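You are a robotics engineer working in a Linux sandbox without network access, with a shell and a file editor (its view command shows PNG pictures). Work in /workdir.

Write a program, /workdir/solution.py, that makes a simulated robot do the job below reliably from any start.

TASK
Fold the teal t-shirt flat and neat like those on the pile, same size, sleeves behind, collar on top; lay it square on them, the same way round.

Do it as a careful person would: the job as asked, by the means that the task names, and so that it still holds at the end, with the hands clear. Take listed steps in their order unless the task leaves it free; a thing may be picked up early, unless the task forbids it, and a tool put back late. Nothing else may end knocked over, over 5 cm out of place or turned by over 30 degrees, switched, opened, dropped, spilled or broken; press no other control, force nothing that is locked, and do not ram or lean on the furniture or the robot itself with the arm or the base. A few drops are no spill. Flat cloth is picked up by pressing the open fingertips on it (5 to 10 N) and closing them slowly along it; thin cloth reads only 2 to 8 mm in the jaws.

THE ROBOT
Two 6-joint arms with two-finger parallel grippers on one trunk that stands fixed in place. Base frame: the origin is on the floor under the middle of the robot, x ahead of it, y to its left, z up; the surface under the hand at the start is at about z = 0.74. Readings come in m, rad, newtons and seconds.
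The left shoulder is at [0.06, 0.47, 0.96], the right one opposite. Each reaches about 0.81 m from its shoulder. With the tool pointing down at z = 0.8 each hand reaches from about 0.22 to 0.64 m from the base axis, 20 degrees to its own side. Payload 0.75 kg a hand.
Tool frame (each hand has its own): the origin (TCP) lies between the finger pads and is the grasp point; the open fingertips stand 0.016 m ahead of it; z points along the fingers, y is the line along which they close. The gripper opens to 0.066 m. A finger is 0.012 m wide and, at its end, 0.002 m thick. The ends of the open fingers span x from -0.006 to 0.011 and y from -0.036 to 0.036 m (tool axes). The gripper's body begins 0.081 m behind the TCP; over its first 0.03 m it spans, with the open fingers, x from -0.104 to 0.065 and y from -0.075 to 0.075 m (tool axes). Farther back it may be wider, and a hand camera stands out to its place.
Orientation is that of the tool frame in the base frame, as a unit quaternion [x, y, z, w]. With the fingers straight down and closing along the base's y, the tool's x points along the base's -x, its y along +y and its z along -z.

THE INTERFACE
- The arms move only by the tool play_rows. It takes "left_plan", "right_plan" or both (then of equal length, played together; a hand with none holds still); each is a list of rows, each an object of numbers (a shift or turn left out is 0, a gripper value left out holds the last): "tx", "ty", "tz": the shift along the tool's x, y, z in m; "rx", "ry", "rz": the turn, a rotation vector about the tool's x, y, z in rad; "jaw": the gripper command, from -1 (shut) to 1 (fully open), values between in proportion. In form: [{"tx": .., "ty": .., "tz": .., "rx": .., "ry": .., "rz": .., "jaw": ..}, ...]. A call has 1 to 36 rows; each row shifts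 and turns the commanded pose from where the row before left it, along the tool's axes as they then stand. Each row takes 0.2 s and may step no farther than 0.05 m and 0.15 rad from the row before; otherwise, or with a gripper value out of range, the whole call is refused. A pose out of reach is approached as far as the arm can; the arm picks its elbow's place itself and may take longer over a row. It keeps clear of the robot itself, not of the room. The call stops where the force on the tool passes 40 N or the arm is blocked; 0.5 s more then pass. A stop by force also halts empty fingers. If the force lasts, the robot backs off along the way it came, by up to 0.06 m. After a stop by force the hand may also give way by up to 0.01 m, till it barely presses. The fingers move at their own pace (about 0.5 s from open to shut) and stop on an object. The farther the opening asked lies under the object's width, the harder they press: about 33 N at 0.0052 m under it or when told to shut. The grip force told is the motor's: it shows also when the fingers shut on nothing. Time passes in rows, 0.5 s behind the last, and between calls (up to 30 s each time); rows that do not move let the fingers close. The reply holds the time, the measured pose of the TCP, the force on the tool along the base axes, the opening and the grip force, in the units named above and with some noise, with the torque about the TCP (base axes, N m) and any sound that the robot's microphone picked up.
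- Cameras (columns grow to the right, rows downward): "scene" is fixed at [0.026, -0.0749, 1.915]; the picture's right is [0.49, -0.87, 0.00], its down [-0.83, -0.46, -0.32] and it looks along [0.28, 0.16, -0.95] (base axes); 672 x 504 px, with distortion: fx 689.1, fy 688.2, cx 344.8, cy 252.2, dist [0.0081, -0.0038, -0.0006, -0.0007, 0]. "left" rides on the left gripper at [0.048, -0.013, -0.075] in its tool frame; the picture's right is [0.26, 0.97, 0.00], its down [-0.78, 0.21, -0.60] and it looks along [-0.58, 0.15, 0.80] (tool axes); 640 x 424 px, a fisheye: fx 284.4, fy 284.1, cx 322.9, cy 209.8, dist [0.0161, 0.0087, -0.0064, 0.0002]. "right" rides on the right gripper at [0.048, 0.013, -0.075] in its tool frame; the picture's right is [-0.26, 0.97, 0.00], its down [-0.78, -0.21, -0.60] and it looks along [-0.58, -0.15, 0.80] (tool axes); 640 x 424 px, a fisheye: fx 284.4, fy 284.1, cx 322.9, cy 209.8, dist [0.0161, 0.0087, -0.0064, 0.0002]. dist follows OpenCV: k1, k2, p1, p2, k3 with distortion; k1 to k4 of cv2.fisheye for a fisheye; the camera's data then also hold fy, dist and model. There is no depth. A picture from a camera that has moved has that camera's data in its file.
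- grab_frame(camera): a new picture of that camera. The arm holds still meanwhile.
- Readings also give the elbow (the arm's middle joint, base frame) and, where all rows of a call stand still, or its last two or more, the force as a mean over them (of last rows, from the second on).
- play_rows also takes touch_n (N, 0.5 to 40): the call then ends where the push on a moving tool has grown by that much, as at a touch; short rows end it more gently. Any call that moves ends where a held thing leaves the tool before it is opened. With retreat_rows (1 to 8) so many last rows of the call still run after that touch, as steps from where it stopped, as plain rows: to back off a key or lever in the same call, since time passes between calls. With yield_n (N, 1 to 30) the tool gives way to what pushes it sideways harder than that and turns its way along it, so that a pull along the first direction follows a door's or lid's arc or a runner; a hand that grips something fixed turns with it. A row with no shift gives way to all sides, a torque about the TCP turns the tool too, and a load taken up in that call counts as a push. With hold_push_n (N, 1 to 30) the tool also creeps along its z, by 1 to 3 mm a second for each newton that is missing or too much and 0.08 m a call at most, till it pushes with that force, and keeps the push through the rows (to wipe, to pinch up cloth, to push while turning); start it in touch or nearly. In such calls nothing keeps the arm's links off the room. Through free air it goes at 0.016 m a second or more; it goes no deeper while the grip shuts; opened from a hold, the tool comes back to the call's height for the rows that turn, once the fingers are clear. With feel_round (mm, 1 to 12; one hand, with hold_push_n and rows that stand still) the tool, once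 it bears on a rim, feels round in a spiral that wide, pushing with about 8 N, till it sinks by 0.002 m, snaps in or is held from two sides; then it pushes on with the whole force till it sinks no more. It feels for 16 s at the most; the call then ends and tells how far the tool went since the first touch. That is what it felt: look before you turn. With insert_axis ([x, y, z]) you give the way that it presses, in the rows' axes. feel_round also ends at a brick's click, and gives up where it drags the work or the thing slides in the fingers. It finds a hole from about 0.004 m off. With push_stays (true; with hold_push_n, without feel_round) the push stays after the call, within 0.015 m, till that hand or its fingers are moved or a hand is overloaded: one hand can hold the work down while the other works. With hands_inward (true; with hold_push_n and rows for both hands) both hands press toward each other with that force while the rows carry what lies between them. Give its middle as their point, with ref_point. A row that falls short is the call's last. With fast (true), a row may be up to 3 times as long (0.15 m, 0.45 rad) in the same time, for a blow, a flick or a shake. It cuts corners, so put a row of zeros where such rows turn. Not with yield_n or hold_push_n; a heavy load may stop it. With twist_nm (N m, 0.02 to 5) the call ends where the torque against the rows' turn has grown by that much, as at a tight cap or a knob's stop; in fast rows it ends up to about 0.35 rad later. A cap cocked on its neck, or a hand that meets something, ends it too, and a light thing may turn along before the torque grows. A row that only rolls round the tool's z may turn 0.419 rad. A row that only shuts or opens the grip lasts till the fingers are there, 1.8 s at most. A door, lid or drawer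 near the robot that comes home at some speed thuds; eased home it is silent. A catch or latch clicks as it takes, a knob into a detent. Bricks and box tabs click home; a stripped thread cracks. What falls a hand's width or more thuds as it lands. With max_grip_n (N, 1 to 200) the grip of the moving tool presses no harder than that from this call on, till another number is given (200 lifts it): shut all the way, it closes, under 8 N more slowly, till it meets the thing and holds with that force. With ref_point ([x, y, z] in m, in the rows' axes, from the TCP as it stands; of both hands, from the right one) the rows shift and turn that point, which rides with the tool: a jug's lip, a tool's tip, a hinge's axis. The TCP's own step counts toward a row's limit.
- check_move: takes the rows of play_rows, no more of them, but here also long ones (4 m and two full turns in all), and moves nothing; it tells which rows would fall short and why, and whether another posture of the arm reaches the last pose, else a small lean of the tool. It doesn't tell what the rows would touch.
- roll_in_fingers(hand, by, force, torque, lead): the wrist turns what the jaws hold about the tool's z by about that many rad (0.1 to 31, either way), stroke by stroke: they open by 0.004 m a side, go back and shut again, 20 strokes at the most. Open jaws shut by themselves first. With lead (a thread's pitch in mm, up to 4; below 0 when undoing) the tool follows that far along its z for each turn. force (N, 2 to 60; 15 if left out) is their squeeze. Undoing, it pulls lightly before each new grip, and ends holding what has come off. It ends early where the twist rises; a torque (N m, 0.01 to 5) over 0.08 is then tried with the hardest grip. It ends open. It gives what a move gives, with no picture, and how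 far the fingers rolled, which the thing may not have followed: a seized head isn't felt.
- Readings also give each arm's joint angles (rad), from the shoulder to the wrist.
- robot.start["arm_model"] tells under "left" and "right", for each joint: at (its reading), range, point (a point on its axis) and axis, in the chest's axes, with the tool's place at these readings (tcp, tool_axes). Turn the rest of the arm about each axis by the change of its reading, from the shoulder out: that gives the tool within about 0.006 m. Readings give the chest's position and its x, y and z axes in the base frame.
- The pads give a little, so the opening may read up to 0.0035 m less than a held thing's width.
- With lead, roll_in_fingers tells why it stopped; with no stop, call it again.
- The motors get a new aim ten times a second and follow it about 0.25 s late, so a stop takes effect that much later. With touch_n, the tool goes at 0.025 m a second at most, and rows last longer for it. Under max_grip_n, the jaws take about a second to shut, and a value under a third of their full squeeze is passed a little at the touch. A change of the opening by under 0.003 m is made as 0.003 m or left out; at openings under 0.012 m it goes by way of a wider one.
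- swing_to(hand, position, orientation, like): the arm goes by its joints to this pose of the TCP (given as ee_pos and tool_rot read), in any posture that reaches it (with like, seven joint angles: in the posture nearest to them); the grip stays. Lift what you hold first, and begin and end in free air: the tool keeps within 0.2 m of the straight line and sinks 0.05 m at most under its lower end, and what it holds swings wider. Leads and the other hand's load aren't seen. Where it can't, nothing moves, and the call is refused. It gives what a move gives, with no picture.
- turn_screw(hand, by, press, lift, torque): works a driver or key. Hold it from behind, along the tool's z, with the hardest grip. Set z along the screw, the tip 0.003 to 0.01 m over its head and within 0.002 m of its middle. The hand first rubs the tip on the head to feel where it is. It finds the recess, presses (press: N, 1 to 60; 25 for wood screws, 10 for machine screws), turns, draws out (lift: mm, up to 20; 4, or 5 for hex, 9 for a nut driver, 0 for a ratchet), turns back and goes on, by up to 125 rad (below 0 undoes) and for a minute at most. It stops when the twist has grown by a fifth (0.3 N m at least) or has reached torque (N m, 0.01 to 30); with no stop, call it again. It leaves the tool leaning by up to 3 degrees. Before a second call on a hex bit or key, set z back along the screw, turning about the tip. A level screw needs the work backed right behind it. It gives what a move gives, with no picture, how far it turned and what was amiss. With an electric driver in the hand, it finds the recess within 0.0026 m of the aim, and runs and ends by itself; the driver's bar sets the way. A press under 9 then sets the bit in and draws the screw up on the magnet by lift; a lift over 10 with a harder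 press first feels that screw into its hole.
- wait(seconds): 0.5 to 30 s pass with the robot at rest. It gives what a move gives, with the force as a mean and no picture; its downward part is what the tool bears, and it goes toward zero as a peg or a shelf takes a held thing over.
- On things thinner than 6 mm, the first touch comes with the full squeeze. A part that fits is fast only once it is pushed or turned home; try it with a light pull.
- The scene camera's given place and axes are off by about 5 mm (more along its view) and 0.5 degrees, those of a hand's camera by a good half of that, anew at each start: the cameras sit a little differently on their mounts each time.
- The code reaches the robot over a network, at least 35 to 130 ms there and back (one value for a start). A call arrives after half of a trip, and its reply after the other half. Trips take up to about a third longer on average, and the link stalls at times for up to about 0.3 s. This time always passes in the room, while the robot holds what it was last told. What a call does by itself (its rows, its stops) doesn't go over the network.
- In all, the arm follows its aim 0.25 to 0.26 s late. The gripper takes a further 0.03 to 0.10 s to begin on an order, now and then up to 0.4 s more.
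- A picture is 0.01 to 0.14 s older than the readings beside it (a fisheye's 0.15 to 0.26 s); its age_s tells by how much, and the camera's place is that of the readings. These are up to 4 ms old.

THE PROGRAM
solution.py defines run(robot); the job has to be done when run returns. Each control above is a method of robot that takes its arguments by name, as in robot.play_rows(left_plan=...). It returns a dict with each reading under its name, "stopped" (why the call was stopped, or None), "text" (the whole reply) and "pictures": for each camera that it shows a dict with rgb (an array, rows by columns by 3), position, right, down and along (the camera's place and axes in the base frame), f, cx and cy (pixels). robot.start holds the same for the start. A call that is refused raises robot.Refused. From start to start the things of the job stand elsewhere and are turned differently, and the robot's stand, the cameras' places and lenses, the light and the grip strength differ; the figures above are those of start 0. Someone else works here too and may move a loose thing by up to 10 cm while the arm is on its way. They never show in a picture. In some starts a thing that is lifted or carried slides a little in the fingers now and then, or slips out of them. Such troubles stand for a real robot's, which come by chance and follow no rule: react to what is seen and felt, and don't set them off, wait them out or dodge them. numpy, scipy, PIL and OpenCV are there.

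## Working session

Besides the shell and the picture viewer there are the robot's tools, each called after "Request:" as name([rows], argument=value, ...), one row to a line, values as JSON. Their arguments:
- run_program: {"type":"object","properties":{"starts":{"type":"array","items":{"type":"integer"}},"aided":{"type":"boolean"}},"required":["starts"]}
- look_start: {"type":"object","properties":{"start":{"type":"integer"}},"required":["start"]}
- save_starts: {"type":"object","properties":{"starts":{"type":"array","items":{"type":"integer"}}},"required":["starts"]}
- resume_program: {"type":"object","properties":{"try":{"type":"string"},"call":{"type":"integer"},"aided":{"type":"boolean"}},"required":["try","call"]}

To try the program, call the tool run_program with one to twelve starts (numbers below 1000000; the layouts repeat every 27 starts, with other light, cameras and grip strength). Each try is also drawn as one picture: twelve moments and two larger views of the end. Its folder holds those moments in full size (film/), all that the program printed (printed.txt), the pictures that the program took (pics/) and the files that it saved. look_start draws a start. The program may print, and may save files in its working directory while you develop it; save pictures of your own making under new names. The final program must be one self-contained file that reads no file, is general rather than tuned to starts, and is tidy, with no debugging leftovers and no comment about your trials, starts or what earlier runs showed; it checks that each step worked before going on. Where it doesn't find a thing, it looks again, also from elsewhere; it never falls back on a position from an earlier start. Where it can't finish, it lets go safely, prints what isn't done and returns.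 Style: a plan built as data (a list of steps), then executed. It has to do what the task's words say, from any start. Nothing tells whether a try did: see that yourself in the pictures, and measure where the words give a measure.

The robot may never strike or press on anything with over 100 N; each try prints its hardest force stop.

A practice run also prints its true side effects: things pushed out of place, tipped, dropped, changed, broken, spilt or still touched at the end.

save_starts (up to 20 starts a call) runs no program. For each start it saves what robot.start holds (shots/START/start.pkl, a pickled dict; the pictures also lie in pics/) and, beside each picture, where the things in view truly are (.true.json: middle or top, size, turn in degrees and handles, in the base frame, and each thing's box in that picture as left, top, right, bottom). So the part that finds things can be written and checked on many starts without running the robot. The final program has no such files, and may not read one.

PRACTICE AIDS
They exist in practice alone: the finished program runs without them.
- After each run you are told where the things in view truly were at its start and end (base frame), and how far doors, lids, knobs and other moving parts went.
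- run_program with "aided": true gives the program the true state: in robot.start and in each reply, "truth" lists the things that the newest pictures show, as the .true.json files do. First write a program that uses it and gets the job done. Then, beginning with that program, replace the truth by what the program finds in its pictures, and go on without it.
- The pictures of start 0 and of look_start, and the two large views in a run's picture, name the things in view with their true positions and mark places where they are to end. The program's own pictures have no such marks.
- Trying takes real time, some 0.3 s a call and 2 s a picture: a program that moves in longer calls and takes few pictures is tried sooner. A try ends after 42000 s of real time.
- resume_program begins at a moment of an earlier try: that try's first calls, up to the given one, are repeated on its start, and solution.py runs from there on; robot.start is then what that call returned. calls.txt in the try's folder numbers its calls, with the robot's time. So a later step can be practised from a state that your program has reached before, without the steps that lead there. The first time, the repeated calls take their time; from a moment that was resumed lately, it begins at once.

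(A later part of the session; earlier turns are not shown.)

```bash
cd /workdir/dev && cat rig.py
```

```text
# ---------------------------------------------------------------- moving

class Trouble(Exception):
    """A step did not work out."""


XY, Z, HEADING, LEAN, OPENING, PUSH = slice(0, 2), 2, 3, slice(4, 6), 6, 7
PARTS = {"xy": XY, "height": Z, "heading": HEADING, "lean": LEAN, "opening": OPENING, "push": PUSH}
STIFFNESS = np.array([240.0, 240, 240, 130, 130, 100])   # of the joints, N m / rad
MOST_LEAN = 49 * DEG    # beyond it the wrist straightens and loses a freedom
DOWN = np.diag([-1.0, 1.0, -1.0])


def pose(xy, height, heading=0.0, lean=(0.0, 0.0), opening=FULL_OPENING):
    """A hand's pose: the point between the fingertips, its height over the table, the heading
    (square to the closing line), the way and angle by which the fingers point off the vertical,
    the opening, and the downward push."""
    return np.array([*xy, height, heading, *lean, opening, 0.0], float)


def changed(p, **parts):
    p = p.copy()
    for name, value in parts.items():
        p[PARTS[name]] = value
    return p


def tool_axes(p):
    return turn([p[LEAN][1], -p[LEAN][0], 0]) @ turn([0, 0, p[HEADING]]) @ DOWN


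def tips_from_tcp(axes):
    """From the TCP to the point between the fingertips, at the height of their lower corners."""
    return TIP * axes[:, 2] + [0, 0, min(0.011 * axes[2, 0], -0.006 * axes[2, 0]) - TABLE]


def tcp_of(p):
    return p[:3] - tips_from_tcp(tool_axes(p))


def drawn_back(p, distance):
    """The pose moved back along the fingers."""
    return p - np.r_[distance * tool_axes(p)[:, 2], np.zeros(5)]


class Rig:
    """The robot, commanded in true poses: its joint and camera errors are allowed for."""

    def __init__(self, robot):
        self.robot, self.reading = robot, robot.start
        chest = np.array(robot.start["chest position"], float)
        self.chain = {h: Chain(robot.start["arm_model"][h], chest) for h in HANDS}
        self.errors = {"left": np.zeros(12), "right": np.zeros(12), "scene": np.zeros(6)}
        self.mount, self.command, self.at = {}, {}, {}
        for hand in HANDS:
            view = View(hand, robot.start["pictures"][hand])
            tcp, axes = self.read_pose(hand)
            self.mount[hand] = (axes.T @ (view.position - tcp), view.axes @ axes)
            self.at[hand] = pose((0, 0), 0)
            self.take_stock(hand)

    def read_pose(self, hand):
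        return (np.array(self.reading[hand + "_ee_pos"], float),
                Rotation.from_quat(self.reading[hand + "_tool_rot"]).as_matrix())

    def joints(self, hand):
        return np.array(self.reading[hand + "_joint angles"], float)[Chain.USED]

    def width(self, hand):
        return self.reading[hand + "_gripper_width"]

    def measured(self, hand):
        """The hand's true pose now."""
        tcp, axes = self.chain[hand].forward(self.joints(hand) + self.errors[hand][:6])
        off = axes[:2, 2]
        lean = off / (np.linalg.norm(off) + 1e-9) * np.arccos(np.clip(-axes[2, 2], -1, 1))
        heading = turn_of(turn([-lean[1], lean[0], 0]) @ axes @ DOWN)[2]
        heading += 2 * np.pi * np.round((self.at[hand][HEADING] - heading) / (2 * np.pi))
        return np.r_[tcp + tips_from_tcp(axes), heading, lean, self.width(hand), 0.0]

    def take_stock(self, hand):
        """Go on from where the hand is, after a move that was cut short."""
        self.command[hand] = (*self.read_pose(hand), self.joints(hand), np.zeros(6))
        self.at[hand] = changed(self.measured(hand), opening=self.at[hand][OPENING])

    def trim(self, hands):
        """Let the next move make up for what the hands, at rest in free air, are off their poses."""
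        for hand in hands:
            (tcp, axes, *rest), aimed, got = self.command[hand], self.at[hand], self.measured(hand)
            self.command[hand] = (tcp + tcp_of(got) - tcp_of(aimed), tool_axes(got) @ tool_axes(aimed).T @ axes, *rest)

    def spare_reach(self, hand, p):
        """How much farther out from the shoulder the wrist could go."""
        wrist = tcp_of(p) - 0.2 * tool_axes(p)[:, 2] - self.chain[hand].shoulder
        out, up = np.hypot(wrist[0], wrist[1]), wrist[2]
        if up < 0.094:
            return 0.302 + np.sqrt(max(0.09 - (up - 0.047) ** 2, 0)) - out
        return np.sqrt(max(0.606 ** 2 - up * up, 0)) - out

    def leaned(self, hand, p, along=None, spare=0.02):
        """The pose with the fingers leaned just enough to reach it, if need be only along one line."""
        way = p[XY] - self.chain[hand].shoulder[:2]
        if along is not None:
            way = unit(along) * (way @ unit(along))
        way = way / np.linalg.norm(way)
        tries = [changed(p, lean=p[LEAN] + way * angle) for angle in np.arange(0, 49, 1.5) * DEG]
        tries = [p] + [t for t in tries if np.linalg.norm(t[LEAN]) < MOST_LEAN]
        return max(tries, key=lambda t: min(self.spare_reach(hand, t), spare))

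    def rows(self, hand, poses):
        """Rows for these poses. Each joint is led by as much as its friction makes it trail."""
        chain, offset = self.chain[hand], self.errors[hand][:6]
        (tcp, axes, joints, way), rows = self.command[hand], []
        for p in poses:
            goal = chain.inverse(tcp_of(p), tool_axes(p), joints + offset)
            if goal is None:
                raise Trouble(f"the {hand} hand cannot reach {np.round(p[XY], 2)}")
            lever = np.linalg.norm((tcp_of(p) - 0.2 * tool_axes(p)[:, 2] - chain.shoulder)[:2])
            friction = np.array([0.13, 1.5 * lever, 0.42, 0.1, 0.17, 0.22]) * DEG
            sag = np.array([0, 0.73 - 2 * lever, -0.33, 0, 0.2, 0]) * DEG
            way = np.clip(way + 3 * (goal - offset - joints) / friction, -1, 1)
            joints = goal - offset
            give = -p[PUSH] * chain.solve(goal)[2][2] / STIFFNESS
            next_tcp, next_axes = chain.forward(joints + way * friction + sag + give)
            step = np.r_[axes.T @ (next_tcp - tcp), turn_of(axes.T @ next_axes),
                         np.clip(2 * p[OPENING] / FULL_OPENING - 1, -1, 1)]
            rows.append(dict(zip(("tx", "ty", "tz", "rx", "ry", "rz", "jaw"), step.tolist())))
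            tcp, axes = next_tcp, next_axes
        return rows, (tcp, axes, joints, way)

    def play(self, paths, **options):
        """Play lists of poses, one row each; tells whether all rows ran in full."""
        count = max(len(path) for path in paths.values())
        for first in range(0, count, 36):
            parts = {h: (list(path) + [path[-1]] * count)[first:min(first + 36, count)]
                     for h, path in paths.items()}
            made = {h: self.rows(h, part) for h, part in parts.items()}
            self.reading = self.robot.play_rows(**{h + "_plan": m[0] for h, m in made.items()}, **options)
            for hand, (_, command) in made.items():
                self.command[hand], self.at[hand] = command, parts[hand][-1]
            short = self.reading["stopped"] or "out of reach" in self.reading["text"]
            self.note(list(made), short)  # DEV
            if short:
                for hand in made:
                    self.take_stock(hand)
                return False
        return True

    def through(self, goals, speed, spin):
        """Rows along straight legs through each hand's goal poses, the hands keeping in step."""
        goals = {h: np.atleast_2d(g) for h, g in goals.items()}
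        paths = {h: [self.at[h]] for h in goals}
        for leg in range(max(len(g) for g in goals.values())):
            steps = {h: g[min(leg, len(g) - 1)] - paths[h][-1] for h, g in goals.items()}
            seconds = max(max(np.linalg.norm(s[:3]) / speed, np.linalg.norm(s[3:6]) / spin,
                              abs(s[OPENING]) / 0.08, abs(s[PUSH]) / 15)
                          for s in steps.values())
            count = max(1, int(np.ceil(seconds / 0.2 - 0.05)))
            for hand, step in steps.items():
                start = paths[hand][-1]
                paths[hand] += [start + step * k / count for k in range(1, count + 1)]
        return {h: path[1:] for h, path in paths.items()}

    def move(self, goals, speed=0.15, spin=0.55, **options):
        return self.play(self.through(goals, speed, spin), **options)

    def can_reach(self, hand, poses):
        """Whether the arm could go through these poses from where it is."""
        try:
            text = self.robot.check_move(**{hand + "_plan": self.rows(hand, poses)[0]})["text"]
        except (Trouble, self.robot.Refused) as e:
            say('   check', e)  # DEV
            return False
        say('   check', text[:300])  # DEV
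        return "would fall short" not in text

    def place(self, view, errors=None):
        """The true place and axes of a picture's camera."""
        errors = self.errors[view.name] if errors is None else errors
        if view.name == "scene":
            return view.told[0] + errors[3:], view.told[1] @ turn(errors[:3])
        tcp, axes = self.chain[view.name].forward(view.joints + errors[:6])
        spot, look = self.mount[view.name]
        return tcp + axes @ (spot + errors[9:]), look @ turn(errors[6:9]) @ axes.T

    def look(self, camera):
        if camera != "scene":
            self.reading = self.robot.wait(seconds=0.5)
        view = View(camera, self.robot.grab_frame(camera=camera)["pictures"][camera])
        if camera != "scene":
            spot, look = self.mount[camera]
            axes = view.axes.T @ look
            view.joints = self.chain[camera].inverse(view.position - axes @ spot, axes, self.joints(camera))
        view.position, view.axes = self.place(view)
        self.keep(view)  # DEV
        return view

    def parked(self, hand):
        return pose((0.32, 0.44 * SIDE[hand]), 0.20, -30 * DEG * SIDE[hand])

    def park(self):
        self.move({hand: self.parked(hand) for hand in HANDS})

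    def view_from(self, hand, target, height, heading, tilt=0.0):
        """A picture of a place from a hand's camera, with the other hand out of the way."""
        back = (height + 0.09) * np.tan(18 * DEG + tilt) - 0.048 - 0.09 * np.sin(tilt)
        xy = np.asarray(target) - unit(heading) * back
        xy[0] = max(xy[0], 0.29 if height < 0.13 else 0.25)
        for _ in range(40):
            p = self.leaned(hand, pose(xy, height, heading, unit(heading) * tilt), spare=0.025)
            if self.spare_reach(hand, p) > 0.024 and np.linalg.norm(p[LEAN]) < max(tilt + 5 * DEG, 20 * DEG):
                break
            xy = xy + (self.chain[hand].shoulder[:2] - xy) * 0.025
        self.move({hand: p, OTHER[hand]: self.parked(OTHER[hand])})
        return self.look(hand)


# ---------------------------------------------------------------- finding things

ERROR_SIZES = {"scene": np.r_[[0.4 * DEG] * 3, 0.004, 0.004, 0.008],
               "left": np.r_[np.array([1.5, 1, 1, 4, 3, 4, 0.3, 0.3, 0.3]) * DEG, [0.003] * 3]}
ERROR_SIZES["right"] = ERROR_SIZES["left"]


def fit_shape(shape, guess, leeway, points, first_gate=0.04):
    """The numbers with which an outline best runs through the points, and which points it meets."""
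    guess, leeway = np.array(guess, float), np.array(leeway, float)
    numbers = guess
    for gate in np.geomspace(first_gate, 0.003, 16):
        miss = outside_by(shape(numbers), points)[0]
        weight = 1 / (1 + (miss / gate) ** 2) / 0.005
        slope = np.array([np.clip(outside_by(shape(numbers + 1e-4 * step), points)[0] - miss, -1e-4, 1e-4)
                          for step in np.diag(leeway)]) * weight / 1e-4
        numbers = numbers - leeway * np.linalg.solve(slope @ slope.T + np.eye(len(guess)),
                                                     slope @ (miss * weight) + (numbers - guess) / leeway)
    return numbers, np.abs(outside_by(shape(numbers), points)[0]) < 0.005


def cut_off(polygon, beyond):
    """What is left of a polygon without the part where the linear measure is positive."""
    kept = []
    for a, b, far_a, far_b in zip(polygon, np.roll(polygon, -1, 0), beyond, np.roll(beyond, -1)):
        if far_a <= 0:
            kept.append(a)
        if far_a * far_b < 0:
            kept.append(a + (b - a) * far_a / (far_a - far_b))
    return np.array(kept)


# A shirt is told by: its frame, each side's width at the hem and at the shoulder, and where it begins.
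WIDTHS, BEGIN = {"left": slice(3, 5), "right": slice(5, 7)}, 7
UNFOLDED = np.array([0.3, 0.3, 0.3, 0.3, -0.01])


def shirt_shape(numbers):
    outline = cut_off(SHIRT, numbers[BEGIN] - SHIRT[:, 0])
    for side in HANDS:
        low, high = numbers[WIDTHS[side]]
        outline = cut_off(outline, SIDE[side] * outline[:, 1] - low - (high - low) * outline[:, 0] / 0.335)
    return Frame(*numbers[:3]).to_base(outline)


def fit_shirt(guesses, points, first_gate=0.04):
    """The best of the fits from these guesses, and which points it meets."""
    return max((fit_shape(shirt_shape, g, np.r_[0.1, 0.1, 0.3, np.where(np.isclose(g[3:], UNFOLDED), 1e-9, 0.01)],
                          points, first_gate) for g in guesses), key=lambda fit: fit[1].sum())


def other_cloth(views, shirt):
    """The middle of the largest patch of teal on the table that is not the shirt, or None."""
    grid = Frame(0.5, 0, 0).grid(0.35, 0.75, 0.01)
    seen = np.zeros(grid.shape[:2], np.float32)
    for view in views:
        at = np.argwhere(shown_at(view, colours(view.rgb)["teal"], grid, PILE_EDGE))
        spots = grid[tuple(at.T)]
        below = spots + (spots - view.position[:2]) * (PILE_EDGE - CLOTH) / (view.position[2] - PILE_EDGE)
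        seen[tuple(at[outside_by(shirt_shape(shirt), below)[0] > 0.02].T)] += 1
    share = cv2.GaussianBlur(np.sqrt(seen), (0, 0), 5)
    return grid[np.unravel_index(share.argmax(), share.shape)] if share.max() > 0.25 else None


def patch_near(views, colour, near, top, radius, least):
    """The middle of the patch of a colour, of at least some area, that lies nearest to a place; or None."""
    grid = Frame(*near, 0).grid(radius, radius, 0.002)
    seen = np.any([shown_at(view, colours(view.rgb)[colour], grid, top) for view in views], 0)
    count, labels = cv2.connectedComponents(seen.astype(np.uint8))
    patches = [grid[labels == k] for k in range(1, count)]
    return min((np.median(patch, 0) for patch in patches if len(patch) * 0.002 ** 2 > least),
               key=lambda middle: np.linalg.norm(middle - near), default=None)


def fit_folded(views, near, top):
    """The frame of a folded shirt that lies print up around a place, or None."""
    yellow = patch_near(views, "yellow", near, top, 0.17, 6e-4)
    red = None if yellow is None else patch_near(views, "red", yellow, top, 0.085, 2e-4)
    if red is None:
        return None
    heading = np.arctan2(*(Frame(0, 0, 33 * DEG).to_own(yellow - red))[::-1])
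    guess = np.r_[Frame(*yellow, heading).to_base(-DISC), heading]
    points = edge_points(views, 0.02, top - 0.022)
    numbers, met = fit_shape(lambda n: Frame(*n).to_base(FOLDED), guess, (0.01, 0.01, 0.1),
                             points[np.linalg.norm(points - guess[:2], axis=1) < 0.14], 0.02)
    return Frame(*numbers) if met.sum() > 15 else None


def calibrate(rig, views, shirt):
    """Fit the joint and camera errors, and the shirt's place, to pictures of the open shirt."""
    names = ("scene", "left", "right")
    cuts = np.cumsum([len(ERROR_SIZES[n]) for n in names])
    sizes = np.concatenate([ERROR_SIZES[n] for n in names] + [[1.0] * 3])
    slots = dict(zip(names + ("shirt",), np.split(np.arange(len(sizes)), cuts)))
    seen = [(view, view.rays(cloth_edges(view)[0])) for view in views]

    def landed(x, view, rays):
        points, reach = meet_level(*rig.place(view, x[slots[view.name]]), rays, CLOTH)
        return Frame(*x[-3:]).to_own(points), reach

    x = np.concatenate([rig.errors[n] for n in names] + [shirt.numbers()])
    for gate in np.geomspace(0.04, 0.004, 18):
        curvature, gradient, misses = np.eye(len(x)), np.r_[(x / sizes)[:-3], 0, 0, 0], []
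        for view, rays in seen:
            if len(rays) < 20:
                continue
            points, reach = landed(x, view, rays)
            miss, normal = outside_by(SHIRT, points)
            weight = min(1, np.sqrt(60 / len(rays))) / (0.001 + reach / view.focal[0]) / (1 + (miss / gate) ** 2)
            slope = np.zeros((len(x), len(rays)))
            for k in np.r_[slots[view.name], slots["shirt"]]:
                moved = landed(x + 1e-4 * sizes * (np.arange(len(x)) == k), view, rays)[0]
                slope[k] = ((moved - points) * normal).sum(1) * weight / 1e-4
            curvature += slope @ slope.T
            gradient += slope @ (miss * weight)
            misses.append(np.abs(miss[np.abs(miss) < 0.02]))
        x = x - np.linalg.solve(curvature, gradient) * sizes
    rig.errors.update({name: x[slots[name]] for name in names})
    for hand in HANDS:
        rig.at[hand] = changed(rig.measured(hand), opening=rig.at[hand][OPENING])
    for view in views:
        view.position, view.axes = rig.place(view)
    return Frame(*x[-3:]), np.median(np.concatenate(misses))
```

```bash
cd /workdir/dev && cat core.py
```

```text
import numpy as np
import cv2
from scipy.spatial.transform import Rotation

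HANDS = ("left", "right")
SIDE = {"left": 1.0, "right": -1.0}
OTHER = {"left": "right", "right": "left"}
TABLE = 0.74            # height of the table top
CLOTH = TABLE + 0.003   # height of the edge of a flat garment
PILE_HEIGHT = 0.04
STACK_HEIGHT = 0.065    # of the pile with the shirt on it
PILE_EDGE = TABLE + PILE_HEIGHT - 0.01   # height at which the pile's outline is seen
TIP = 0.016             # the fingertips stand this far ahead of the TCP
FULL_OPENING = 0.066
DEG = np.pi / 180


def mirrored(half):
    return np.array(half + [(u, -v) for u, v in half[::-1]])


# Outlines as (toward the collar, sideways): the open t-shirt from its hem, a folded one from its middle.
SHIRT = mirrored([(0.0, 0.1345), (0.2065, 0.1345), (0.1905, 0.173), (0.264, 0.2175), (0.2915, 0.175),
                  (0.3215, 0.115), (0.3465, 0.058), (0.357, 0.046), (0.3465, 0.025), (0.343, 0.008)])
FOLDED = mirrored([(-0.085, 0.055), (-0.07, 0.069), (0.0, 0.076), (0.062, 0.077), (0.074, 0.052),
                   (0.085, 0.041), (0.076, 0.02)])
DISC = np.array([-0.038, 0.013])   # the yellow disc of the print on a folded shirt


# ---------------------------------------------------------------- geometry

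def turn(vector):
    """Rotation matrix of a rotation vector."""
    return cv2.Rodrigues(np.asarray(vector, float))[0]


def turn_of(matrix):
    """Rotation vector of a rotation matrix."""
    return Rotation.from_matrix(matrix).as_rotvec()


def unit(angle):
    return np.array([np.cos(angle), np.sin(angle)])


class Frame:
    """A place on the table: u runs along the heading, v to its left."""

    def __init__(self, x, y, heading):
        self.origin, self.heading = np.array([x, y], float), float(heading)
        self.axes = np.array([unit(heading), unit(heading + np.pi / 2)])

    def to_base(self, points):
        return self.origin + np.asarray(points, float) @ self.axes

    def to_own(self, points):
        return (np.asarray(points, float) - self.origin) @ self.axes.T

    def numbers(self):
        return np.r_[self.origin, self.heading]

    def toward(self, other, share):
        return Frame(*(self.numbers() + share * (other.numbers() - self.numbers())))

    def lies_at(self, other, distance, angle):
        return np.linalg.norm(self.origin - other.origin) < distance and abs(self.heading - other.heading) < angle

    def grid(self, half_length, half_width, step):
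        """Points of the table around the origin, by rows and columns."""
        u, v = np.arange(-half_length, half_length, step), np.arange(-half_width, half_width, step)
        return self.to_base(np.stack(np.meshgrid(u, v, indexing="ij"), -1))


def stages(start, stops):
    """Frames from a start through some stops, each leg in four parts."""
    return [start] + [a.toward(b, share) for a, b in zip([start] + stops, stops) for share in (0.25, 0.5, 0.75, 1)]


def outside_by(polygon, points):
    """Signed distance of points from a clockwise polygon (positive outside), and its gradient."""
    points, sides = np.reshape(points, (-1, 2)), np.roll(polygon, -1, 0) - polygon
    rel = points[:, None] - polygon
    along = np.clip((rel * sides).sum(-1) / (sides * sides).sum(-1), 0, 1)
    off = rel - along[..., None] * sides
    nearest = (off * off).sum(-1).argmin(1)
    off, side = off[np.arange(len(points)), nearest], sides[nearest]
    sign = np.where(side[:, 0] * off[:, 1] > side[:, 1] * off[:, 0], 1.0, -1.0)
    distance = (np.linalg.norm(off, axis=1) + 1e-9) * sign
    return distance, off / distance[:, None]


# ---------------------------------------------------------------- arms

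class Chain:
    """Kinematics of one arm's six turning joints, in the base frame."""
    USED = [0, 1, 3, 4, 5, 6]

    def __init__(self, model, chest):
        self.at = np.array(model["at"])[self.USED]
        self.range = np.array(model["range"])[self.USED]
        self.points = np.array(model["point"])[self.USED] + chest
        axes = np.array(model["axis"])[self.USED]
        self.axes = axes / np.linalg.norm(axes, axis=1, keepdims=True)
        self.tcp = np.array(model["tcp"]) + chest
        self.tool = Rotation.from_matrix(np.array(model["tool_axes"]).T).as_matrix()
        self.shoulder = self.points[1]

    def solve(self, q):
        """TCP, tool axes and Jacobian at these joint angles."""
        rot, shift, axes, points = np.eye(3), np.zeros(3), [], []
        for axis, point, angle in zip(self.axes, self.points, q - self.at):
            axes.append(rot @ axis)
            points.append(rot @ point + shift)
            rot = rot @ turn(axis * angle)
            shift = points[-1] - rot @ point
        tcp, axes = rot @ self.tcp + shift, np.array(axes)
        return tcp, rot @ self.tool, np.hstack([np.cross(axes, tcp - np.array(points)), axes]).T

    def forward(self, q):
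        return self.solve(q)[:2]

    def inverse(self, position, axes, q):
        """Joint angles near q for a pose, or None."""
        q = np.array(q, float)
        for _ in range(30):
            tcp, rot, jacobian = self.solve(q)
            error = np.r_[position - tcp, turn_of(axes @ rot.T)]
            if np.abs(error).max() < 1e-4:
                return q
            step = np.linalg.solve(jacobian.T @ jacobian + 1e-6 * np.eye(6), jacobian.T @ error)
            q += step * min(1.0, 0.4 / np.abs(step).max())
        return None


# ---------------------------------------------------------------- cameras

class View:
    """One picture with the place and axes (rows: right, down, along) of its camera."""

    def __init__(self, name, picture, joints=None):
        self.name, self.joints, self.rgb = name, joints, np.asarray(picture["rgb"])
        self.position = np.array(picture["position"], float)
        self.axes = Rotation.from_matrix([picture[k] for k in ("right", "down", "along")]).as_matrix()
        self.told = (self.position, self.axes)
        self.focal = np.array([picture["f"], picture.get("fy", picture["f"])])
        self.centre = np.array([picture["cx"], picture["cy"]])
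        self.dist = np.array(picture.get("dist", np.zeros(5)), float)
        self.fisheye = picture.get("model") == "fisheye"

    def _bend(self, angle):
        k, a2 = self.dist, angle * angle
        return 1 + a2 * (k[0] + a2 * (k[1] + a2 * (k[2] + a2 * k[3])))

    def _distort(self, xy):
        k, x, y = self.dist, xy[..., 0], xy[..., 1]
        r2 = x * x + y * y
        gain = 1 + r2 * (k[0] + r2 * (k[1] + r2 * k[4]))
        return np.stack([x * gain + 2 * k[2] * x * y + k[3] * (r2 + 2 * x * x),
                         y * gain + k[2] * (r2 + 2 * y * y) + 2 * k[3] * x * y], -1)

    def pixels(self, points):
        own = (np.asarray(points, float) - self.position) @ self.axes.T
        if self.fisheye:
            radius = np.linalg.norm(own[..., :2], axis=-1, keepdims=True) + 1e-9
            angle = np.minimum(np.arctan2(radius, own[..., 2:]), 1.6)
            flat = own[..., :2] * angle * self._bend(angle) / radius
        else:
            flat = self._distort(np.clip(own[..., :2] / np.maximum(own[..., 2:], 1e-3), -1.5, 1.5))
        return flat * self.focal + self.centre

    def rays(self, pixels):
        """Unit rays of pixels, in the camera's own axes."""
        seen = (np.asarray(pixels, float) - self.centre) / self.focal
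        if self.fisheye:
            radius = np.linalg.norm(seen, axis=-1, keepdims=True) + 1e-9
            angle = radius
            for _ in range(5):
                angle = radius / self._bend(angle)
            return np.concatenate([seen / radius * np.sin(angle), np.cos(angle)], -1)
        flat = seen
        for _ in range(5):
            flat = flat + seen - self._distort(flat)
        rays = np.concatenate([flat, np.ones_like(flat[..., :1])], -1)
        return rays / np.linalg.norm(rays, axis=-1, keepdims=True)


def shown_at(view, mask, grid, height):
    """What a mask of the picture holds at a grid of points on a level."""
    pixels = view.pixels(np.dstack([grid, np.full(grid.shape[:2], height)])).astype(np.float32)
    return cv2.remap(mask.astype(np.uint8), pixels[..., 0], pixels[..., 1], cv2.INTER_NEAREST) > 0


def meet_level(position, axes, rays, height):
    """Where a camera's rays meet a level plane, and how far off that is."""
    rays = rays @ axes
    reach = (height - position[2]) / np.minimum(rays[..., 2], -0.05)
    return position[:2] + reach[..., None] * rays[..., :2], reach


def colours(rgb):
    """Masks of a picture's teal cloth, the yellow and red of its print and the table; and its teal-ness."""
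    red, green, blue = cv2.GaussianBlur(rgb.astype(np.float32), (0, 0), 0.8).transpose(2, 0, 1)
    teal = (np.minimum(green, blue) - red > 0.14 * (np.maximum(green, blue) + 25)) & (blue < 1.3 * green)
    teal = cv2.morphologyEx(teal.astype(np.uint8), cv2.MORPH_OPEN, np.ones((3, 3))) > 0
    level = np.median(green[teal]) if teal.any() else 120.0
    bright = (green > 0.92 * level) | (green > 0.65 * level) & (red > 1.1 * blue)
    return {"teal": teal, "red": (red > 1.5 * green + 10) & (blue > 0.7 * green),
            "yellow": (green - blue > 0.28 * green + 8) & (red > 0.9 * green) & (red < 1.3 * green),
            "table": ~teal & bright & (blue > 0.55 * red) & (green > 0.75 * red),
            "tealness": (green + blue) / 2 - red}


def cloth_edges(view, spacing=4):
    """Pixels (to a fraction) where cloth borders on bare table, and the way out from each."""
    seen = colours(view.rgb)
    beside = cv2.dilate(seen["teal"].astype(np.uint8), np.ones((41, 41))) > 0
    cloth = cv2.morphologyEx((seen["teal"] | seen["red"] & beside).astype(np.uint8), cv2.MORPH_CLOSE, np.ones((5, 5)))
    found, steps = [np.zeros((0, 4))], np.arange(-4.0, 7.1, 0.5)
    for contour in cv2.findContours(cloth, cv2.RETR_EXTERNAL, cv2.CHAIN_APPROX_NONE)[0]:
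        line = contour[:, 0].astype(np.float32)
        if len(line) < 60:
            continue
        ahead = np.roll(line, -4, 0) - np.roll(line, 4, 0)
        normal = np.c_[-ahead[:, 1], ahead[:, 0]] / (np.linalg.norm(ahead, axis=1, keepdims=True) + 1e-6)
        line, normal = line[::spacing], normal[::spacing]
        probes = (line[:, None] + steps[:, None] * normal[:, None]).astype(np.float32)
        profile, on_table, on_cloth = (
            cv2.remap(image.astype(np.float32), probes[..., 0], probes[..., 1], cv2.INTER_LINEAR)
            for image in (seen["tealness"], seen["table"], cloth))
        profile = np.abs(profile[:, :17] - profile[:, 15:18].mean(1, keepdims=True))
        within = np.clip(0.5 + (profile - profile[:, :3].mean(1, keepdims=True) / 2) / 12, 0, 1)
        offset = steps[0] - 0.25 + 0.5 * within.sum(1)
        good = (on_table[:, -6:].min(1) > 0.5) & (on_cloth[:, :3].min(1) > 0.5)
        found.append(np.c_[line + offset[:, None] * normal, normal][good])
    return np.hsplit(np.vstack(found), 2)


def edge_points(views, thickness=0.0, base=CLOTH):
    """Where on the table pictures show the outline of cloth of this thickness."""
    found = []
    for view in views:
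        pixels, normals = cloth_edges(view)
        points, along = (meet_level(view.position, view.axes, view.rays(p), base)[0]
                         for p in (pixels, pixels + normals[:, ::-1] * (1, -1)))
        out = (along - points)[:, ::-1] * (1, -1)
        out /= np.linalg.norm(out, axis=1, keepdims=True) + 1e-9
        slant = (points - view.position[:2]) / (view.position[2] - base)
        facing_away = (out * slant).sum(1, keepdims=True) > 0
        found.append(points - slant * thickness * np.where(facing_away, 0.85, 0.3))
    return np.vstack(found)
```

```bash
cd /workdir/dev && cat devlib.py && cat e25.py && cat e21.py && cat build.py && cat var.sh
```

```text
import time, pickle, os, sys
np.set_printoptions(precision=3, suppress=True, linewidth=220)
T0=time.time(); TAG=['']; NP=[0]; LOGF=open('log.txt','w',buffering=1)
def say(*a): print(*a,file=LOGF)
def _note(s,hands,short):
    L=s.reading
    for h in hands:
        m=s.measured(h); d=m-s.at[h]
        say(f"{TAG[0]:8s} t={L['clock']:.0f}/{time.time()-T0:.0f} {h[0]} xy={m[:2]} h={m[2]*1000:.1f} a={np.degrees(m[3:6]).round(0)} d={(d[:3]*1000).round(1)} F={L[h+'_contact_force']} w={m[6]*1000:.1f} g={L[h+'_grip_force']:.0f}")
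    extra=[l for l in L['text'].split('\n') if not l.startswith(('left_','right_','clock','chest','pictures','truth','left joints','right joints','stops so'))]
    if extra: say('     |',' | '.join(extra)[:400])
def _keep(s,view):
    NP[0]+=1; view.tag=TAG[0]; view.at={h:s.at[h].copy() for h in HANDS}
    pickle.dump(view.__dict__,open(f'v{NP[0]:03d}_{TAG[0]}_{view.name}.pkl','wb'))
Rig.note=_note; Rig.keep=_keep
def tag(t): TAG[0]=t
def truth(rig,name=''):
    r=rig.robot.grab_frame(camera='scene')
    v=View('scene',r['pictures']['scene']); v.position,v.axes=rig.place(v); tag(name); rig.keep(v)
    for t in r.get('truth',[]):
        if t['name']=='teal t-shirt':
            say('   TRUTH',name,{k:v for k,v in t.items() if k not in('box','name','corners')})
            o=np.array(t['own_corners']); h=(o[0]+o[1])/2; d=np.array(t['neck'])-h; say('   TRUE FRAME',h[:2],np.degrees(np.arctan2(d[1],d[0])).round(1))
            return t
def which(robot):
    p=np.array(robot.start['pictures']['scene']['position'])
    return min(STARTS,key=lambda i:np.linalg.norm(p-STARTS[i]))
def snap(rig,name,**more):
    """state for resuming"""
    pickle.dump(dict(errors=rig.errors,mount=rig.mount,command=rig.command,at=rig.at,chain={h:c.__dict__ for h,c in rig.chain.items()},clock=rig.reading['clock'],**more),open(f'snap_{name}.pkl','wb'))
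    say('SNAP',name,rig.reading['clock'])
def show(f): return f'({f.origin[0]:.3f},{f.origin[1]:.3f},{np.degrees(f.heading):.1f})'
def restore(robot):
    import base64
    S=pickle.loads(base64.b64decode(SNAP)); rig=Rig.__new__(Rig); rig.robot=robot
    rig.errors,rig.mount,rig.command,rig.at=S['errors'],S['mount'],S['command'],S['at']; rig.chain={}
    for h,d in S['chain'].items(): rig.chain[h]=Chain.__new__(Chain); rig.chain[h].__dict__=d
    rig.reading=robot.wait(seconds=0.5)
    return rig,S
PEEK={"hang","lay","laid"}; TRIES=1
def peek(job,name,cams):
    if name in PEEK:
        t=TAG[0]; tag(name)
        for c in cams: job.rig.look(c)
        tag(t)
def watch(job,k):
    rig=job.rig; t=TAG[0]; tag('watch')
    if k==0: rig.move({'left':pose((0.42,0.27),0.10,-90*DEG,unit(-90*DEG)*45*DEG)})
    else: rig.move({'left':rig.leaned('left',pose((0.36,max(-0.1,job.pile.origin[1]+0.3)),0.12,-80*DEG,unit(-70*DEG)*50*DEG))})
    tag(t)
def save(job,name):
    snap(job.rig,name,shirt=job.shirt,pile=job.pile.numbers(),carrier=job.pile_hand,home=job.home and job.home.numbers(),laid=job.laid and job.laid.numbers())
def load_job(robot):
    job=Job.__new__(Job); job.rig,S=restore(robot); job.shirt=S['shirt']; job.pile=Frame(*S['pile']); job.pile_hand=S['carrier']; job.aim=None
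    job.home,job.laid=(Frame(*S[k]) if S.get(k) is not None else None for k in ('home','laid'))
    return job
def execute(job,plan):
    import traceback
    for name,step,kw in plan:
        for attempt in range(TRIES):
            say('=====',name,attempt,kw)
            try:
                if attempt: job.look_again()
                job.aim=None; step(job,**kw); break
            except (Trouble,job.rig.robot.Refused) as e:
                say('TROUBLE',e); print('TROUBLE',name,e); job.let_go()
            except Exception:
                say(traceback.format_exc()); raise
        else: return
        save(job,name)

def probe(job,name):
    r=job.rig.robot.grab_frame(camera='scene')
    for t in r.get('truth',[]):
        if t['name']=='teal t-shirt':
            P=np.array(t['own_corners']+[t['neck']]); Q=np.c_[job.frame.to_own(P[:,:2]),P[:,2]-0.74]
            say('PROBE',name,' '.join('(%d,%d,%d)'%tuple(q*1000) for q in Q),'top',round((t['top_z']-0.74)*1000))

def pprobe(job,name):
    r=job.rig.robot.grab_frame(camera='right'); T=r.get('truth',[])
    ps=[t for t in T if t['name'].startswith('folded')]
    F=job.pile
    if ps:
        t=max(ps,key=lambda t:t['centre'][2]); F=Frame(*t['centre'][:2],np.radians(t['yaw']+90))
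    for t in T:
        if t['name']=='teal t-shirt':
            P=np.array(t['own_corners']+[t['neck'],t['centre']]); Q=np.c_[F.to_own(P[:,:2]),P[:,2]-0.78]
            say('PPROBE',name,show(F),len(ps),' '.join('(%d,%d,%d)'%tuple(q*1000) for q in Q),'top',round((t['top_z']-0.78)*1000))


def run(robot):
    job=load_job(robot)
    execute(job,[('half',Job.fold_in_half,{}),('round',Job.turn_round,{}),('fetch',Job.fetch_pile,{}),('onpile',Job.lay_on_pile,{}),('back',Job.return_pile,{})])

def run(robot):
    st=which(robot); job=Job(robot)
    W={'a':(0.062,0.082),'b':(0.054,0.084),'c':(0.046,0.084)}
    L={'n':dict(drag=0.03,dip=0.015),'d':dict(drag=0.06,dip=0.035)}
    w,l={0:'an',1:'bn',3:'cn',14:'ad',18:'bd',26:'cd',9:'an',21:'bn',4:'cn',7:'ad',12:'bd',22:'cd'}[st]
    say('VARIANT',w,l); fl=dict(widths=W[w])
    execute(job,[('survey',Job.survey,{}),('slide',Job.slide,{}),('flap1',Job.fold_side,dict(next_to_pile=True,**fl)),('flap2',Job.fold_side,dict(next_to_pile=False,**fl)),('half',Job.fold_in_half,{}),
      ('round',Job.turn_round,{}),('fetch',Job.fetch_pile,{}),('onpile',Job.lay_on_pile,L[l]),('back',Job.return_pile,{})])
import sys,glob,pickle,os,base64
st={}
for d in glob.glob('/workdir/shots/*'):
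    st[int(os.path.basename(d))]=[round(float(x),4) for x in pickle.load(open(d+'/start.pkl','rb'))['pictures']['scene']['position']]
fs=[f for f in sys.argv[1:] if f.endswith('.py')]; sn=[f for f in sys.argv[1:] if f.endswith('.pkl')]
open('/workdir/solution.py','w').write(''.join(open('/workdir/dev/'+f).read() for f in fs)+f'\nSTARTS={st}\n'+(f'SNAP={base64.b64encode(open(sn[0],"rb").read())}\n' if sn else ''))
#!/bin/bash
# var.sh eN.py snap 'dict(...)'
cd /workdir/dev && python3 build.py core.py rig.py devlib.py job.py $1 $2 && echo "VAR=$3" >> /workdir/solution.py && python3 -c "import ast;ast.parse(open('/workdir/solution.py').read())"
```

```bash
cd /workdir/runs && ls -d 036* && grep -v "^     |" 036_start18/log.txt | tail -60 | cut -c1-220
```

```text
036_start18
down     t=235/81 r xy=[ 0.587 -0.048] h=0.8 a=[68. 11. 34.] d=[ 2.6 -4.4 -2.2] F=[-6.6, -5.0, 9.8] w=47.7 g=0
down     t=236/88 l xy=[0.584 0.063] h=1.2 a=[-67.  10. -28.] d=[ 0.7  0.3 -0.4] F=[-1.0, 1.1, 7.8] w=47.7 g=0
down     t=236/88 r xy=[ 0.587 -0.047] h=1.3 a=[68. 11. 34.] d=[ 3.5 -3.9  0.5] F=[-8.3, -5.0, 9.5] w=48.1 g=0
close    t=238/106 l xy=[0.562 0.056] h=2.9 a=[-67.  10. -28.] d=[6.  5.2 2.1] F=[10.0, -4.8, 1.1] w=3.0 g=4
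close    t=238/106 r xy=[ 0.565 -0.042] h=3.0 a=[68. 12. 34.] d=[ 9.6 -9.7  3. ] F=[7.4, 2.9, 3.4] w=3.0 g=9
lift     t=240/125 l xy=[0.562 0.058] h=154.4 a=[-81.   9. -29.] d=[-1.5 -1.3 -0.6] F=[0.2, -0.3, -3.4] w=3.0 g=4
lift     t=240/125 r xy=[ 0.565 -0.048] h=151.5 a=[82.  8. 29.] d=[-0.2 -2.7 -3.5] F=[2.1, 1.9, -2.6] w=2.6 g=8
follow (0.331,-0.007,1.4) (0.332,-0.013,0.7) 141 147
PROBE lift (6,-15,15) (9,40,18) (203,-28,119) (210,57,111) (244,6,160) top 172
lay      t=247/180 l xy=[0.357 0.051] h=45.0 a=[-110.   32.  -27.] d=[ 3.8 -1.3  3. ] F=[1.0, 0.4, 2.2] w=3.0 g=4
lay      t=247/180 r xy=[ 0.36  -0.051] h=45.9 a=[113.  31.  29.] d=[4.5 0.4 3.9] F=[0.8, -0.7, 0.2] w=2.6 g=8
open     t=249/192 l xy=[0.329 0.063] h=39.8 a=[-110.   32.  -27.] d=[ 4.  -0.7 -2.2] F=[2.8, -3.9, -4.6] w=29.6 g=0
open     t=249/192 r xy=[ 0.333 -0.064] h=39.7 a=[113.  31.  28.] d=[ 4.7 -0.5 -2.3] F=[2.6, 4.0, -4.2] w=30.3 g=0
up       t=250/195 l xy=[0.306 0.083] h=149.6 a=[-111.   32.  -27.] d=[ 2.9  1.1 -2.4] F=[2.3, -4.7, -2.9] w=29.6 g=0
up       t=250/195 r xy=[ 0.309 -0.085] h=151.3 a=[114.  31.  28.] d=[ 2.2 -1.5 -0.7] F=[2.8, 4.1, -3.1] w=30.3 g=0
look     t=254/198 l xy=[0.389 0.107] h=221.3 a=[-80.   1.  -0.] d=[0.9 0.5 1.3] F=[-4.8, 5.7, -2.5] w=65.5 g=0
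look     t=254/198 r xy=[ 0.318 -0.439] h=196.9 a=[30.  0.  1.] d=[-2.   1.  -3.1] F=[-4.2, 0.5, -1.6] w=65.9 g=0
look     t=258/201 r xy=[ 0.388 -0.14 ] h=221.3 a=[80.  0. -0.] d=[ 0.9 -3.   1.3] F=[-5.1, -4.5, -1.6] w=65.9 g=0
look     t=258/201 l xy=[0.317 0.438] h=203.0 a=[-30.   0.  -1.] d=[-3.  -1.5  3. ] F=[4.4, -0.7, 1.2] w=65.5 g=0
look     t=262/205 l xy=[0.316 0.439] h=202.6 a=[-30.   0.  -1.] d=[-3.5 -1.5  2.6] F=[2.9, -0.5, 0.6] w=65.5 g=0
look     t=262/205 r xy=[ 0.318 -0.443] h=200.5 a=[30.  0.  1.] d=[-1.7 -2.9  0.5] F=[4.4, 0.7, 0.8] w=65.9 g=0
found (0.675,0.003,-178.5) [ 60.  68.  80.  97. 183.] 232 270 stray 0
PROBE half (339,15,13) (336,-36,15) (299,5,8) (258,1,5) (340,-5,13) top 40
SNAP half 262.3
===== round 0 {}
over     t=269/210 l xy=[0.405 0.008] h=89.7 a=[-203.    1.   -0.] d=[ 0.  -1.5  1.7] F=[-6.1, 8.5, 0.6] w=65.5 g=0
hover 113 109 156 [-5.3 -1.3]
over     t=272/214 l xy=[0.405 0.011] h=37.3 a=[-203.    0.    0.] d=[-0.2  1.3  0.3] F=[0.6, -0.8, 2.1] w=65.5 g=0
down     t=274/236 l xy=[0.406 0.008] h=6.2 a=[-203.    0.   -1.] d=[ 0.7 -1.1  3.2] F=[-0.4, 0.6, 17.0] w=65.5 g=0
down     t=275/246 l xy=[0.406 0.008] h=6.5 a=[-203.    0.   -1.] d=[ 0.7 -1.   3.5] F=[-4.0, 5.4, 15.7] w=65.5 g=0
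shove    t=283/330 l xy=[0.452 0.08 ] h=9.8 a=[-48.  -0.  -0.] d=[1.9 0.3 6.8] F=[-5.1, 4.4, 3.8] w=65.5 g=0
shove    t=286/369 l xy=[0.6   0.009] h=6.7 a=[-25.  42. -20.] d=[ 0.3 -1.2  3.7] F=[-1.3, -0.9, 12.7] w=65.5 g=0
shove    t=288/385 l xy=[0.601 0.008] h=7.8 a=[-25.  42. -20.] d=[ 1.  -1.9  4.8] F=[-6.3, 5.7, 6.9] w=65.5 g=0
up       t=290/395 l xy=[0.571 0.025] h=104.4 a=[-25.  42. -19.] d=[ 0.3  1.4 -8.6] F=[5.1, -6.8, -3.5] w=65.5 g=0
look     t=292/396 l xy=[0.58  0.158] h=218.6 a=[-79.  15. -10.] d=[ 2.   4.4 -1.4] F=[-8.1, 5.1, -1.1] w=65.5 g=0
look     t=292/396 r xy=[ 0.317 -0.443] h=200.3 a=[30.  0.  1.] d=[-3.4 -3.2  0.3] F=[1.8, 0.4, -0.4] w=65.9 g=0
look     t=297/400 r xy=[ 0.566 -0.117] h=220.5 a=[80. 16. 11.] d=[ 1.1 -0.5  0.5] F=[-8.1, -5.8, -2.4] w=65.9 g=0
look     t=297/400 l xy=[0.322 0.44 ] h=195.3 a=[-30.  -0.  -1.] d=[ 2.3  0.4 -4.7] F=[5.0, -0.1, -0.8] w=65.5 g=0
look     t=302/404 l xy=[0.322 0.44 ] h=195.1 a=[-30.  -0.  -1.] d=[ 1.7  0.5 -4.9] F=[4.8, -0.9, -0.8] w=65.5 g=0
look     t=302/404 r xy=[ 0.321 -0.444] h=196.8 a=[30. -0.  1.] d=[ 0.7 -3.6 -3.2] F=[4.5, 0.6, -0.2] w=65.9 g=0
found (0.338,0.043,-3.3) [ 58.  71.  72.  97. 178.] 123 198 stray 1
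PROBE round (331,15,11) (325,-38,13) (288,4,6) (243,2,5) (329,-4,9) top 35
SNAP round 302.0
===== fetch 0 {}
pile     t=304/407 r xy=[ 0.279 -0.325] h=217.3 a=[0. 1. 1.] d=[ 1.5 -0.5 -2.7] F=[-2.9, -2.7, -2.5] w=65.9 g=0
pile     t=304/407 l xy=[0.321 0.441] h=195.0 a=[-30.  -0.  -1.] d=[ 1.1  0.5 -5. ] F=[4.0, -0.4, 0.0] w=65.5 g=0
pile     t=309/410 r xy=[ 0.313 -0.376] h=220.9 a=[70.  1.  0.] d=[ 1.2 -1.8  0.9] F=[-2.9, -1.3, -1.6] w=65.9 g=0
pile     t=309/410 l xy=[0.321 0.441] h=194.5 a=[-30.  -1.  -1.] d=[ 0.5  1.5 -5.5] F=[3.3, -0.3, 0.2] w=65.5 g=0
folded (0.329,-0.324,7.3)
goal (0.376,0.029,-3.3)
over     t=312/413 r xy=[ 0.329 -0.326] h=123.6 a=[17. -0.  0.] d=[ 0.7 -1.7 -1.4] F=[-1.3, -0.6, 2.2] w=65.9 g=0
disc [-0.035  0.009]
over     t=315/415 r xy=[ 0.331 -0.323] h=70.7 a=[17.  0.  0.] d=[2.5 1.7 1.7] F=[1.0, 0.3, 3.2] w=65.9 g=0
down     t=317/417 r xy=[ 0.328 -0.323] h=38.8 a=[17.  0.  0.] d=[-0.3  1.2  3.8] F=[0.8, 0.7, 0.9] w=65.9 g=0
TROUBLE a move was cut short
down     t=318/419 r xy=[ 0.328 -0.323] h=42.2 a=[17. -0. -0.] d=[ 0.  -0.1 -0.6] F=[0.6, 0.5, -4.4] w=65.9 g=0
down     t=318/420 r xy=[ 0.329 -0.323] h=42.9 a=[17. -0. -0.] d=[1.2 0.5 0.1] F=[0.2, 0.0, -4.1] w=65.9 g=0
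up       t=320/421 r xy=[ 0.327 -0.324] h=153.2 a=[17. -0. -0.] d=[-1.4 -1.   0.4] F=[-0.3, 0.1, -3.3] w=65.9 g=0
up       t=322/422 l xy=[0.32  0.441] h=195.0 a=[-30.  -1.  -1.] d=[ 0.1  1.1 -5. ] F=[-0.7, -0.2, 0.6] w=65.5 g=0
up       t=322/422 r xy=[ 0.319 -0.44 ] h=199.4 a=[30. -0.  0.] d=[-0.8 -0.1 -0.6] F=[0.3, -0.3, -3.7] w=65.9 g=0
```

```bash
cd /workdir/runs && grep -E "^(down|shove|PPROBE|=====|folded|goal)" 032_start18/log.txt | tail -60 | cut -c1-220
```

```text
===== near 0 {}
down     t=207/17 l xy=[0.423 0.016] h=2.8 a=[ 0.  2. -0.] d=[ 1.6  0.3 -0.2] F=[1.9, -3.4, 13.6] w=65.5 g=0
down     t=208/25 l xy=[0.423 0.016] h=3.3 a=[ 0.  2. -0.] d=[ 1.9 -0.2  0.6] F=[-5.4, 7.0, 12.0] w=65.5 g=0
down     t=210/37 l xy=[0.385 0.011] h=4.2 a=[0. 2. 0.] d=[9.7 2.6 1.4] F=[7.0, -7.7, 3.4] w=65.5 g=0
===== half 0 {}
down     t=234/74 l xy=[0.596 0.081] h=1.9 a=[-64.  11. -28.] d=[ 1.7  1.8 -1.1] F=[-6.8, 4.5, 9.0] w=47.7 g=1
down     t=234/74 r xy=[ 0.597 -0.042] h=1.2 a=[66. 14. 38.] d=[ 1.  -1.2 -1.8] F=[-2.3, -3.3, 5.6] w=47.7 g=0
down     t=234/82 l xy=[0.597 0.08 ] h=2.4 a=[-64.  11. -28.] d=[2.5 0.9 0.5] F=[-8.6, 5.5, 11.0] w=47.7 g=1
down     t=234/82 r xy=[ 0.598 -0.043] h=1.4 a=[66. 14. 38.] d=[ 1.7 -1.3  0.2] F=[-7.4, -4.8, 9.5] w=48.1 g=0
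===== round 0 {}
down     t=278/278 l xy=[0.341 0.013] h=7.1 a=[-200.    0.   -0.] d=[ 0.4 -0.7  3.1] F=[-2.5, 4.6, 14.7] w=65.9 g=0
down     t=279/286 l xy=[0.341 0.013] h=7.6 a=[-200.    0.    0.] d=[ 0.8 -0.7  3.6] F=[-1.9, 4.1, 13.9] w=65.9 g=0
shove    t=287/363 l xy=[0.456 0.08 ] h=7.5 a=[-39.   0.  -0.] d=[ 5.6 -0.   3.5] F=[1.5, -0.1, 13.0] w=65.5 g=0
shove    t=290/401 l xy=[0.591 0.012] h=6.7 a=[-20.  39. -15.] d=[-3.5 -8.3  2.7] F=[-7.3, 5.8, 12.3] w=65.9 g=0
===== fetch 0 {}
goal (0.378,0.035,-3.7)
down     t=318/432 r xy=[ 0.326 -0.326] h=33.7 a=[17. -0. -0.] d=[-2.6 -1.4 -4.3] F=[1.4, 1.2, 1.5] w=65.9 g=0
down     t=319/434 r xy=[ 0.326 -0.326] h=32.1 a=[17. -0. -0.] d=[-2.8 -2.  -1.6] F=[-2.5, -2.3, 17.6] w=65.9 g=0
PPROBE fetch (0.392,0.031,-5.0) 2 (256,35,-29) (250,-19,-26) (193,24,-34) (183,-19,-29) (263,17,-31) (181,6,-27) top -4
===== onpile 0 {}
down     t=350/484 l xy=[0.516 0.072] h=5.3 a=[ 88.   5. -17.] d=[10.8  3.1  1.3] F=[0.2, 3.2, 11.9] w=33.3 g=0
down     t=350/484 r xy=[ 0.508 -0.018] h=5.0 a=[-95.   6.  16.] d=[ 7.2 -3.1  1. ] F=[-5.3, -4.9, 10.4] w=33.7 g=0
down     t=350/496 l xy=[0.515 0.071] h=4.6 a=[ 88.   5. -17.] d=[9.8 2.5 0.6] F=[-0.3, 4.0, 10.8] w=33.7 g=0
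down     t=350/496 r xy=[ 0.507 -0.018] h=4.3 a=[-95.   6.  16.] d=[ 6.2 -2.5  0.3] F=[-4.0, -6.5, 10.3] w=34.0 g=0
```

```bash
cd /workdir/runs && tail -16 036_start18/log.txt | cut -c1-420; tail -12 036_start18/calls.txt | cut -c1-300; cat 036_start18/printed.txt | tail; grep -n -A3 "t=318/432" 032_start18/log.txt | cut -c1-300
```

```text
pile     t=304/407 l xy=[0.321 0.441] h=195.0 a=[-30.  -0.  -1.] d=[ 1.1  0.5 -5. ] F=[4.0, -0.4, 0.0] w=65.5 g=0
pile     t=309/410 r xy=[ 0.313 -0.376] h=220.9 a=[70.  1.  0.] d=[ 1.2 -1.8  0.9] F=[-2.9, -1.3, -1.6] w=65.9 g=0
pile     t=309/410 l xy=[0.321 0.441] h=194.5 a=[-30.  -1.  -1.] d=[ 0.5  1.5 -5.5] F=[3.3, -0.3, 0.2] w=65.5 g=0
folded (0.329,-0.324,7.3)
goal (0.376,0.029,-3.3)
over     t=312/413 r xy=[ 0.329 -0.326] h=123.6 a=[17. -0.  0.] d=[ 0.7 -1.7 -1.4] F=[-1.3, -0.6, 2.2] w=65.9 g=0
disc [-0.035  0.009]
over     t=315/415 r xy=[ 0.331 -0.323] h=70.7 a=[17.  0.  0.] d=[2.5 1.7 1.7] F=[1.0, 0.3, 3.2] w=65.9 g=0
down     t=317/417 r xy=[ 0.328 -0.323] h=38.8 a=[17.  0.  0.] d=[-0.3  1.2  3.8] F=[0.8, 0.7, 0.9] w=65.9 g=0
     | stopped in row 8 (right hand): the force on the tool passed its limit at 40 N (the readings are from after the stop); the commanded pose is now the measured one
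TROUBLE a move was cut short
down     t=318/419 r xy=[ 0.328 -0.323] h=42.2 a=[17. -0. -0.] d=[ 0.  -0.1 -0.6] F=[0.6, 0.5, -4.4] w=65.9 g=0
down     t=318/420 r xy=[ 0.329 -0.323] h=42.9 a=[17. -0. -0.] d=[1.2 0.5 0.1] F=[0.2, 0.0, -4.1] w=65.9 g=0
up       t=320/421 r xy=[ 0.327 -0.324] h=153.2 a=[17. -0. -0.] d=[-1.4 -1.   0.4] F=[-0.3, 0.1, -3.3] w=65.9 g=0
up       t=322/422 l xy=[0.32  0.441] h=195.0 a=[-30.  -1.  -1.] d=[ 0.1  1.1 -5. ] F=[-0.7, -0.2, 0.6] w=65.5 g=0
up       t=322/422 r xy=[ 0.319 -0.44 ] h=199.4 a=[30. -0.  0.] d=[-0.8 -0.1 -0.6] F=[0.3, -0.3, -3.7] w=65.9 g=0
213 308.6 s play_rows
214 309.7 s wait
215 309.8 s grab_frame
216 312.4 s play_rows
217 313.5 s wait
218 313.6 s grab_frame
219 314.8 s play_rows
220 316.9 s play_rows
221 317.7 s play_rows
222 318.5 s play_rows
223 320.1 s play_rows
224 321.8 s play_rows
TROUBLE fetch a move was cut short
84:down     t=318/432 r xy=[ 0.326 -0.326] h=33.7 a=[17. -0. -0.] d=[-2.6 -1.4 -4.3] F=[1.4, 1.2, 1.5] w=65.9 g=0
85-down     t=319/434 r xy=[ 0.326 -0.326] h=32.1 a=[17. -0. -0.] d=[-2.8 -2.  -1.6] F=[-2.5, -2.3, 17.6] w=65.9 g=0
86-slide    t=326/444 r xy=[0.393 0.026] h=33.1 a=[ 5.  8. -0.] d=[15.1 -9.6 -0.7] F=[-3.0, -11.4, 15.0] w=65.1 g=0
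87-up       t=328/447 r xy=[0.365 0.033] h=150.6 a=[6. 8. 0.] d=[-0.3 -0.7 -2.3] F=[0.0, 0.3, -2.4] w=65.9 g=0
```

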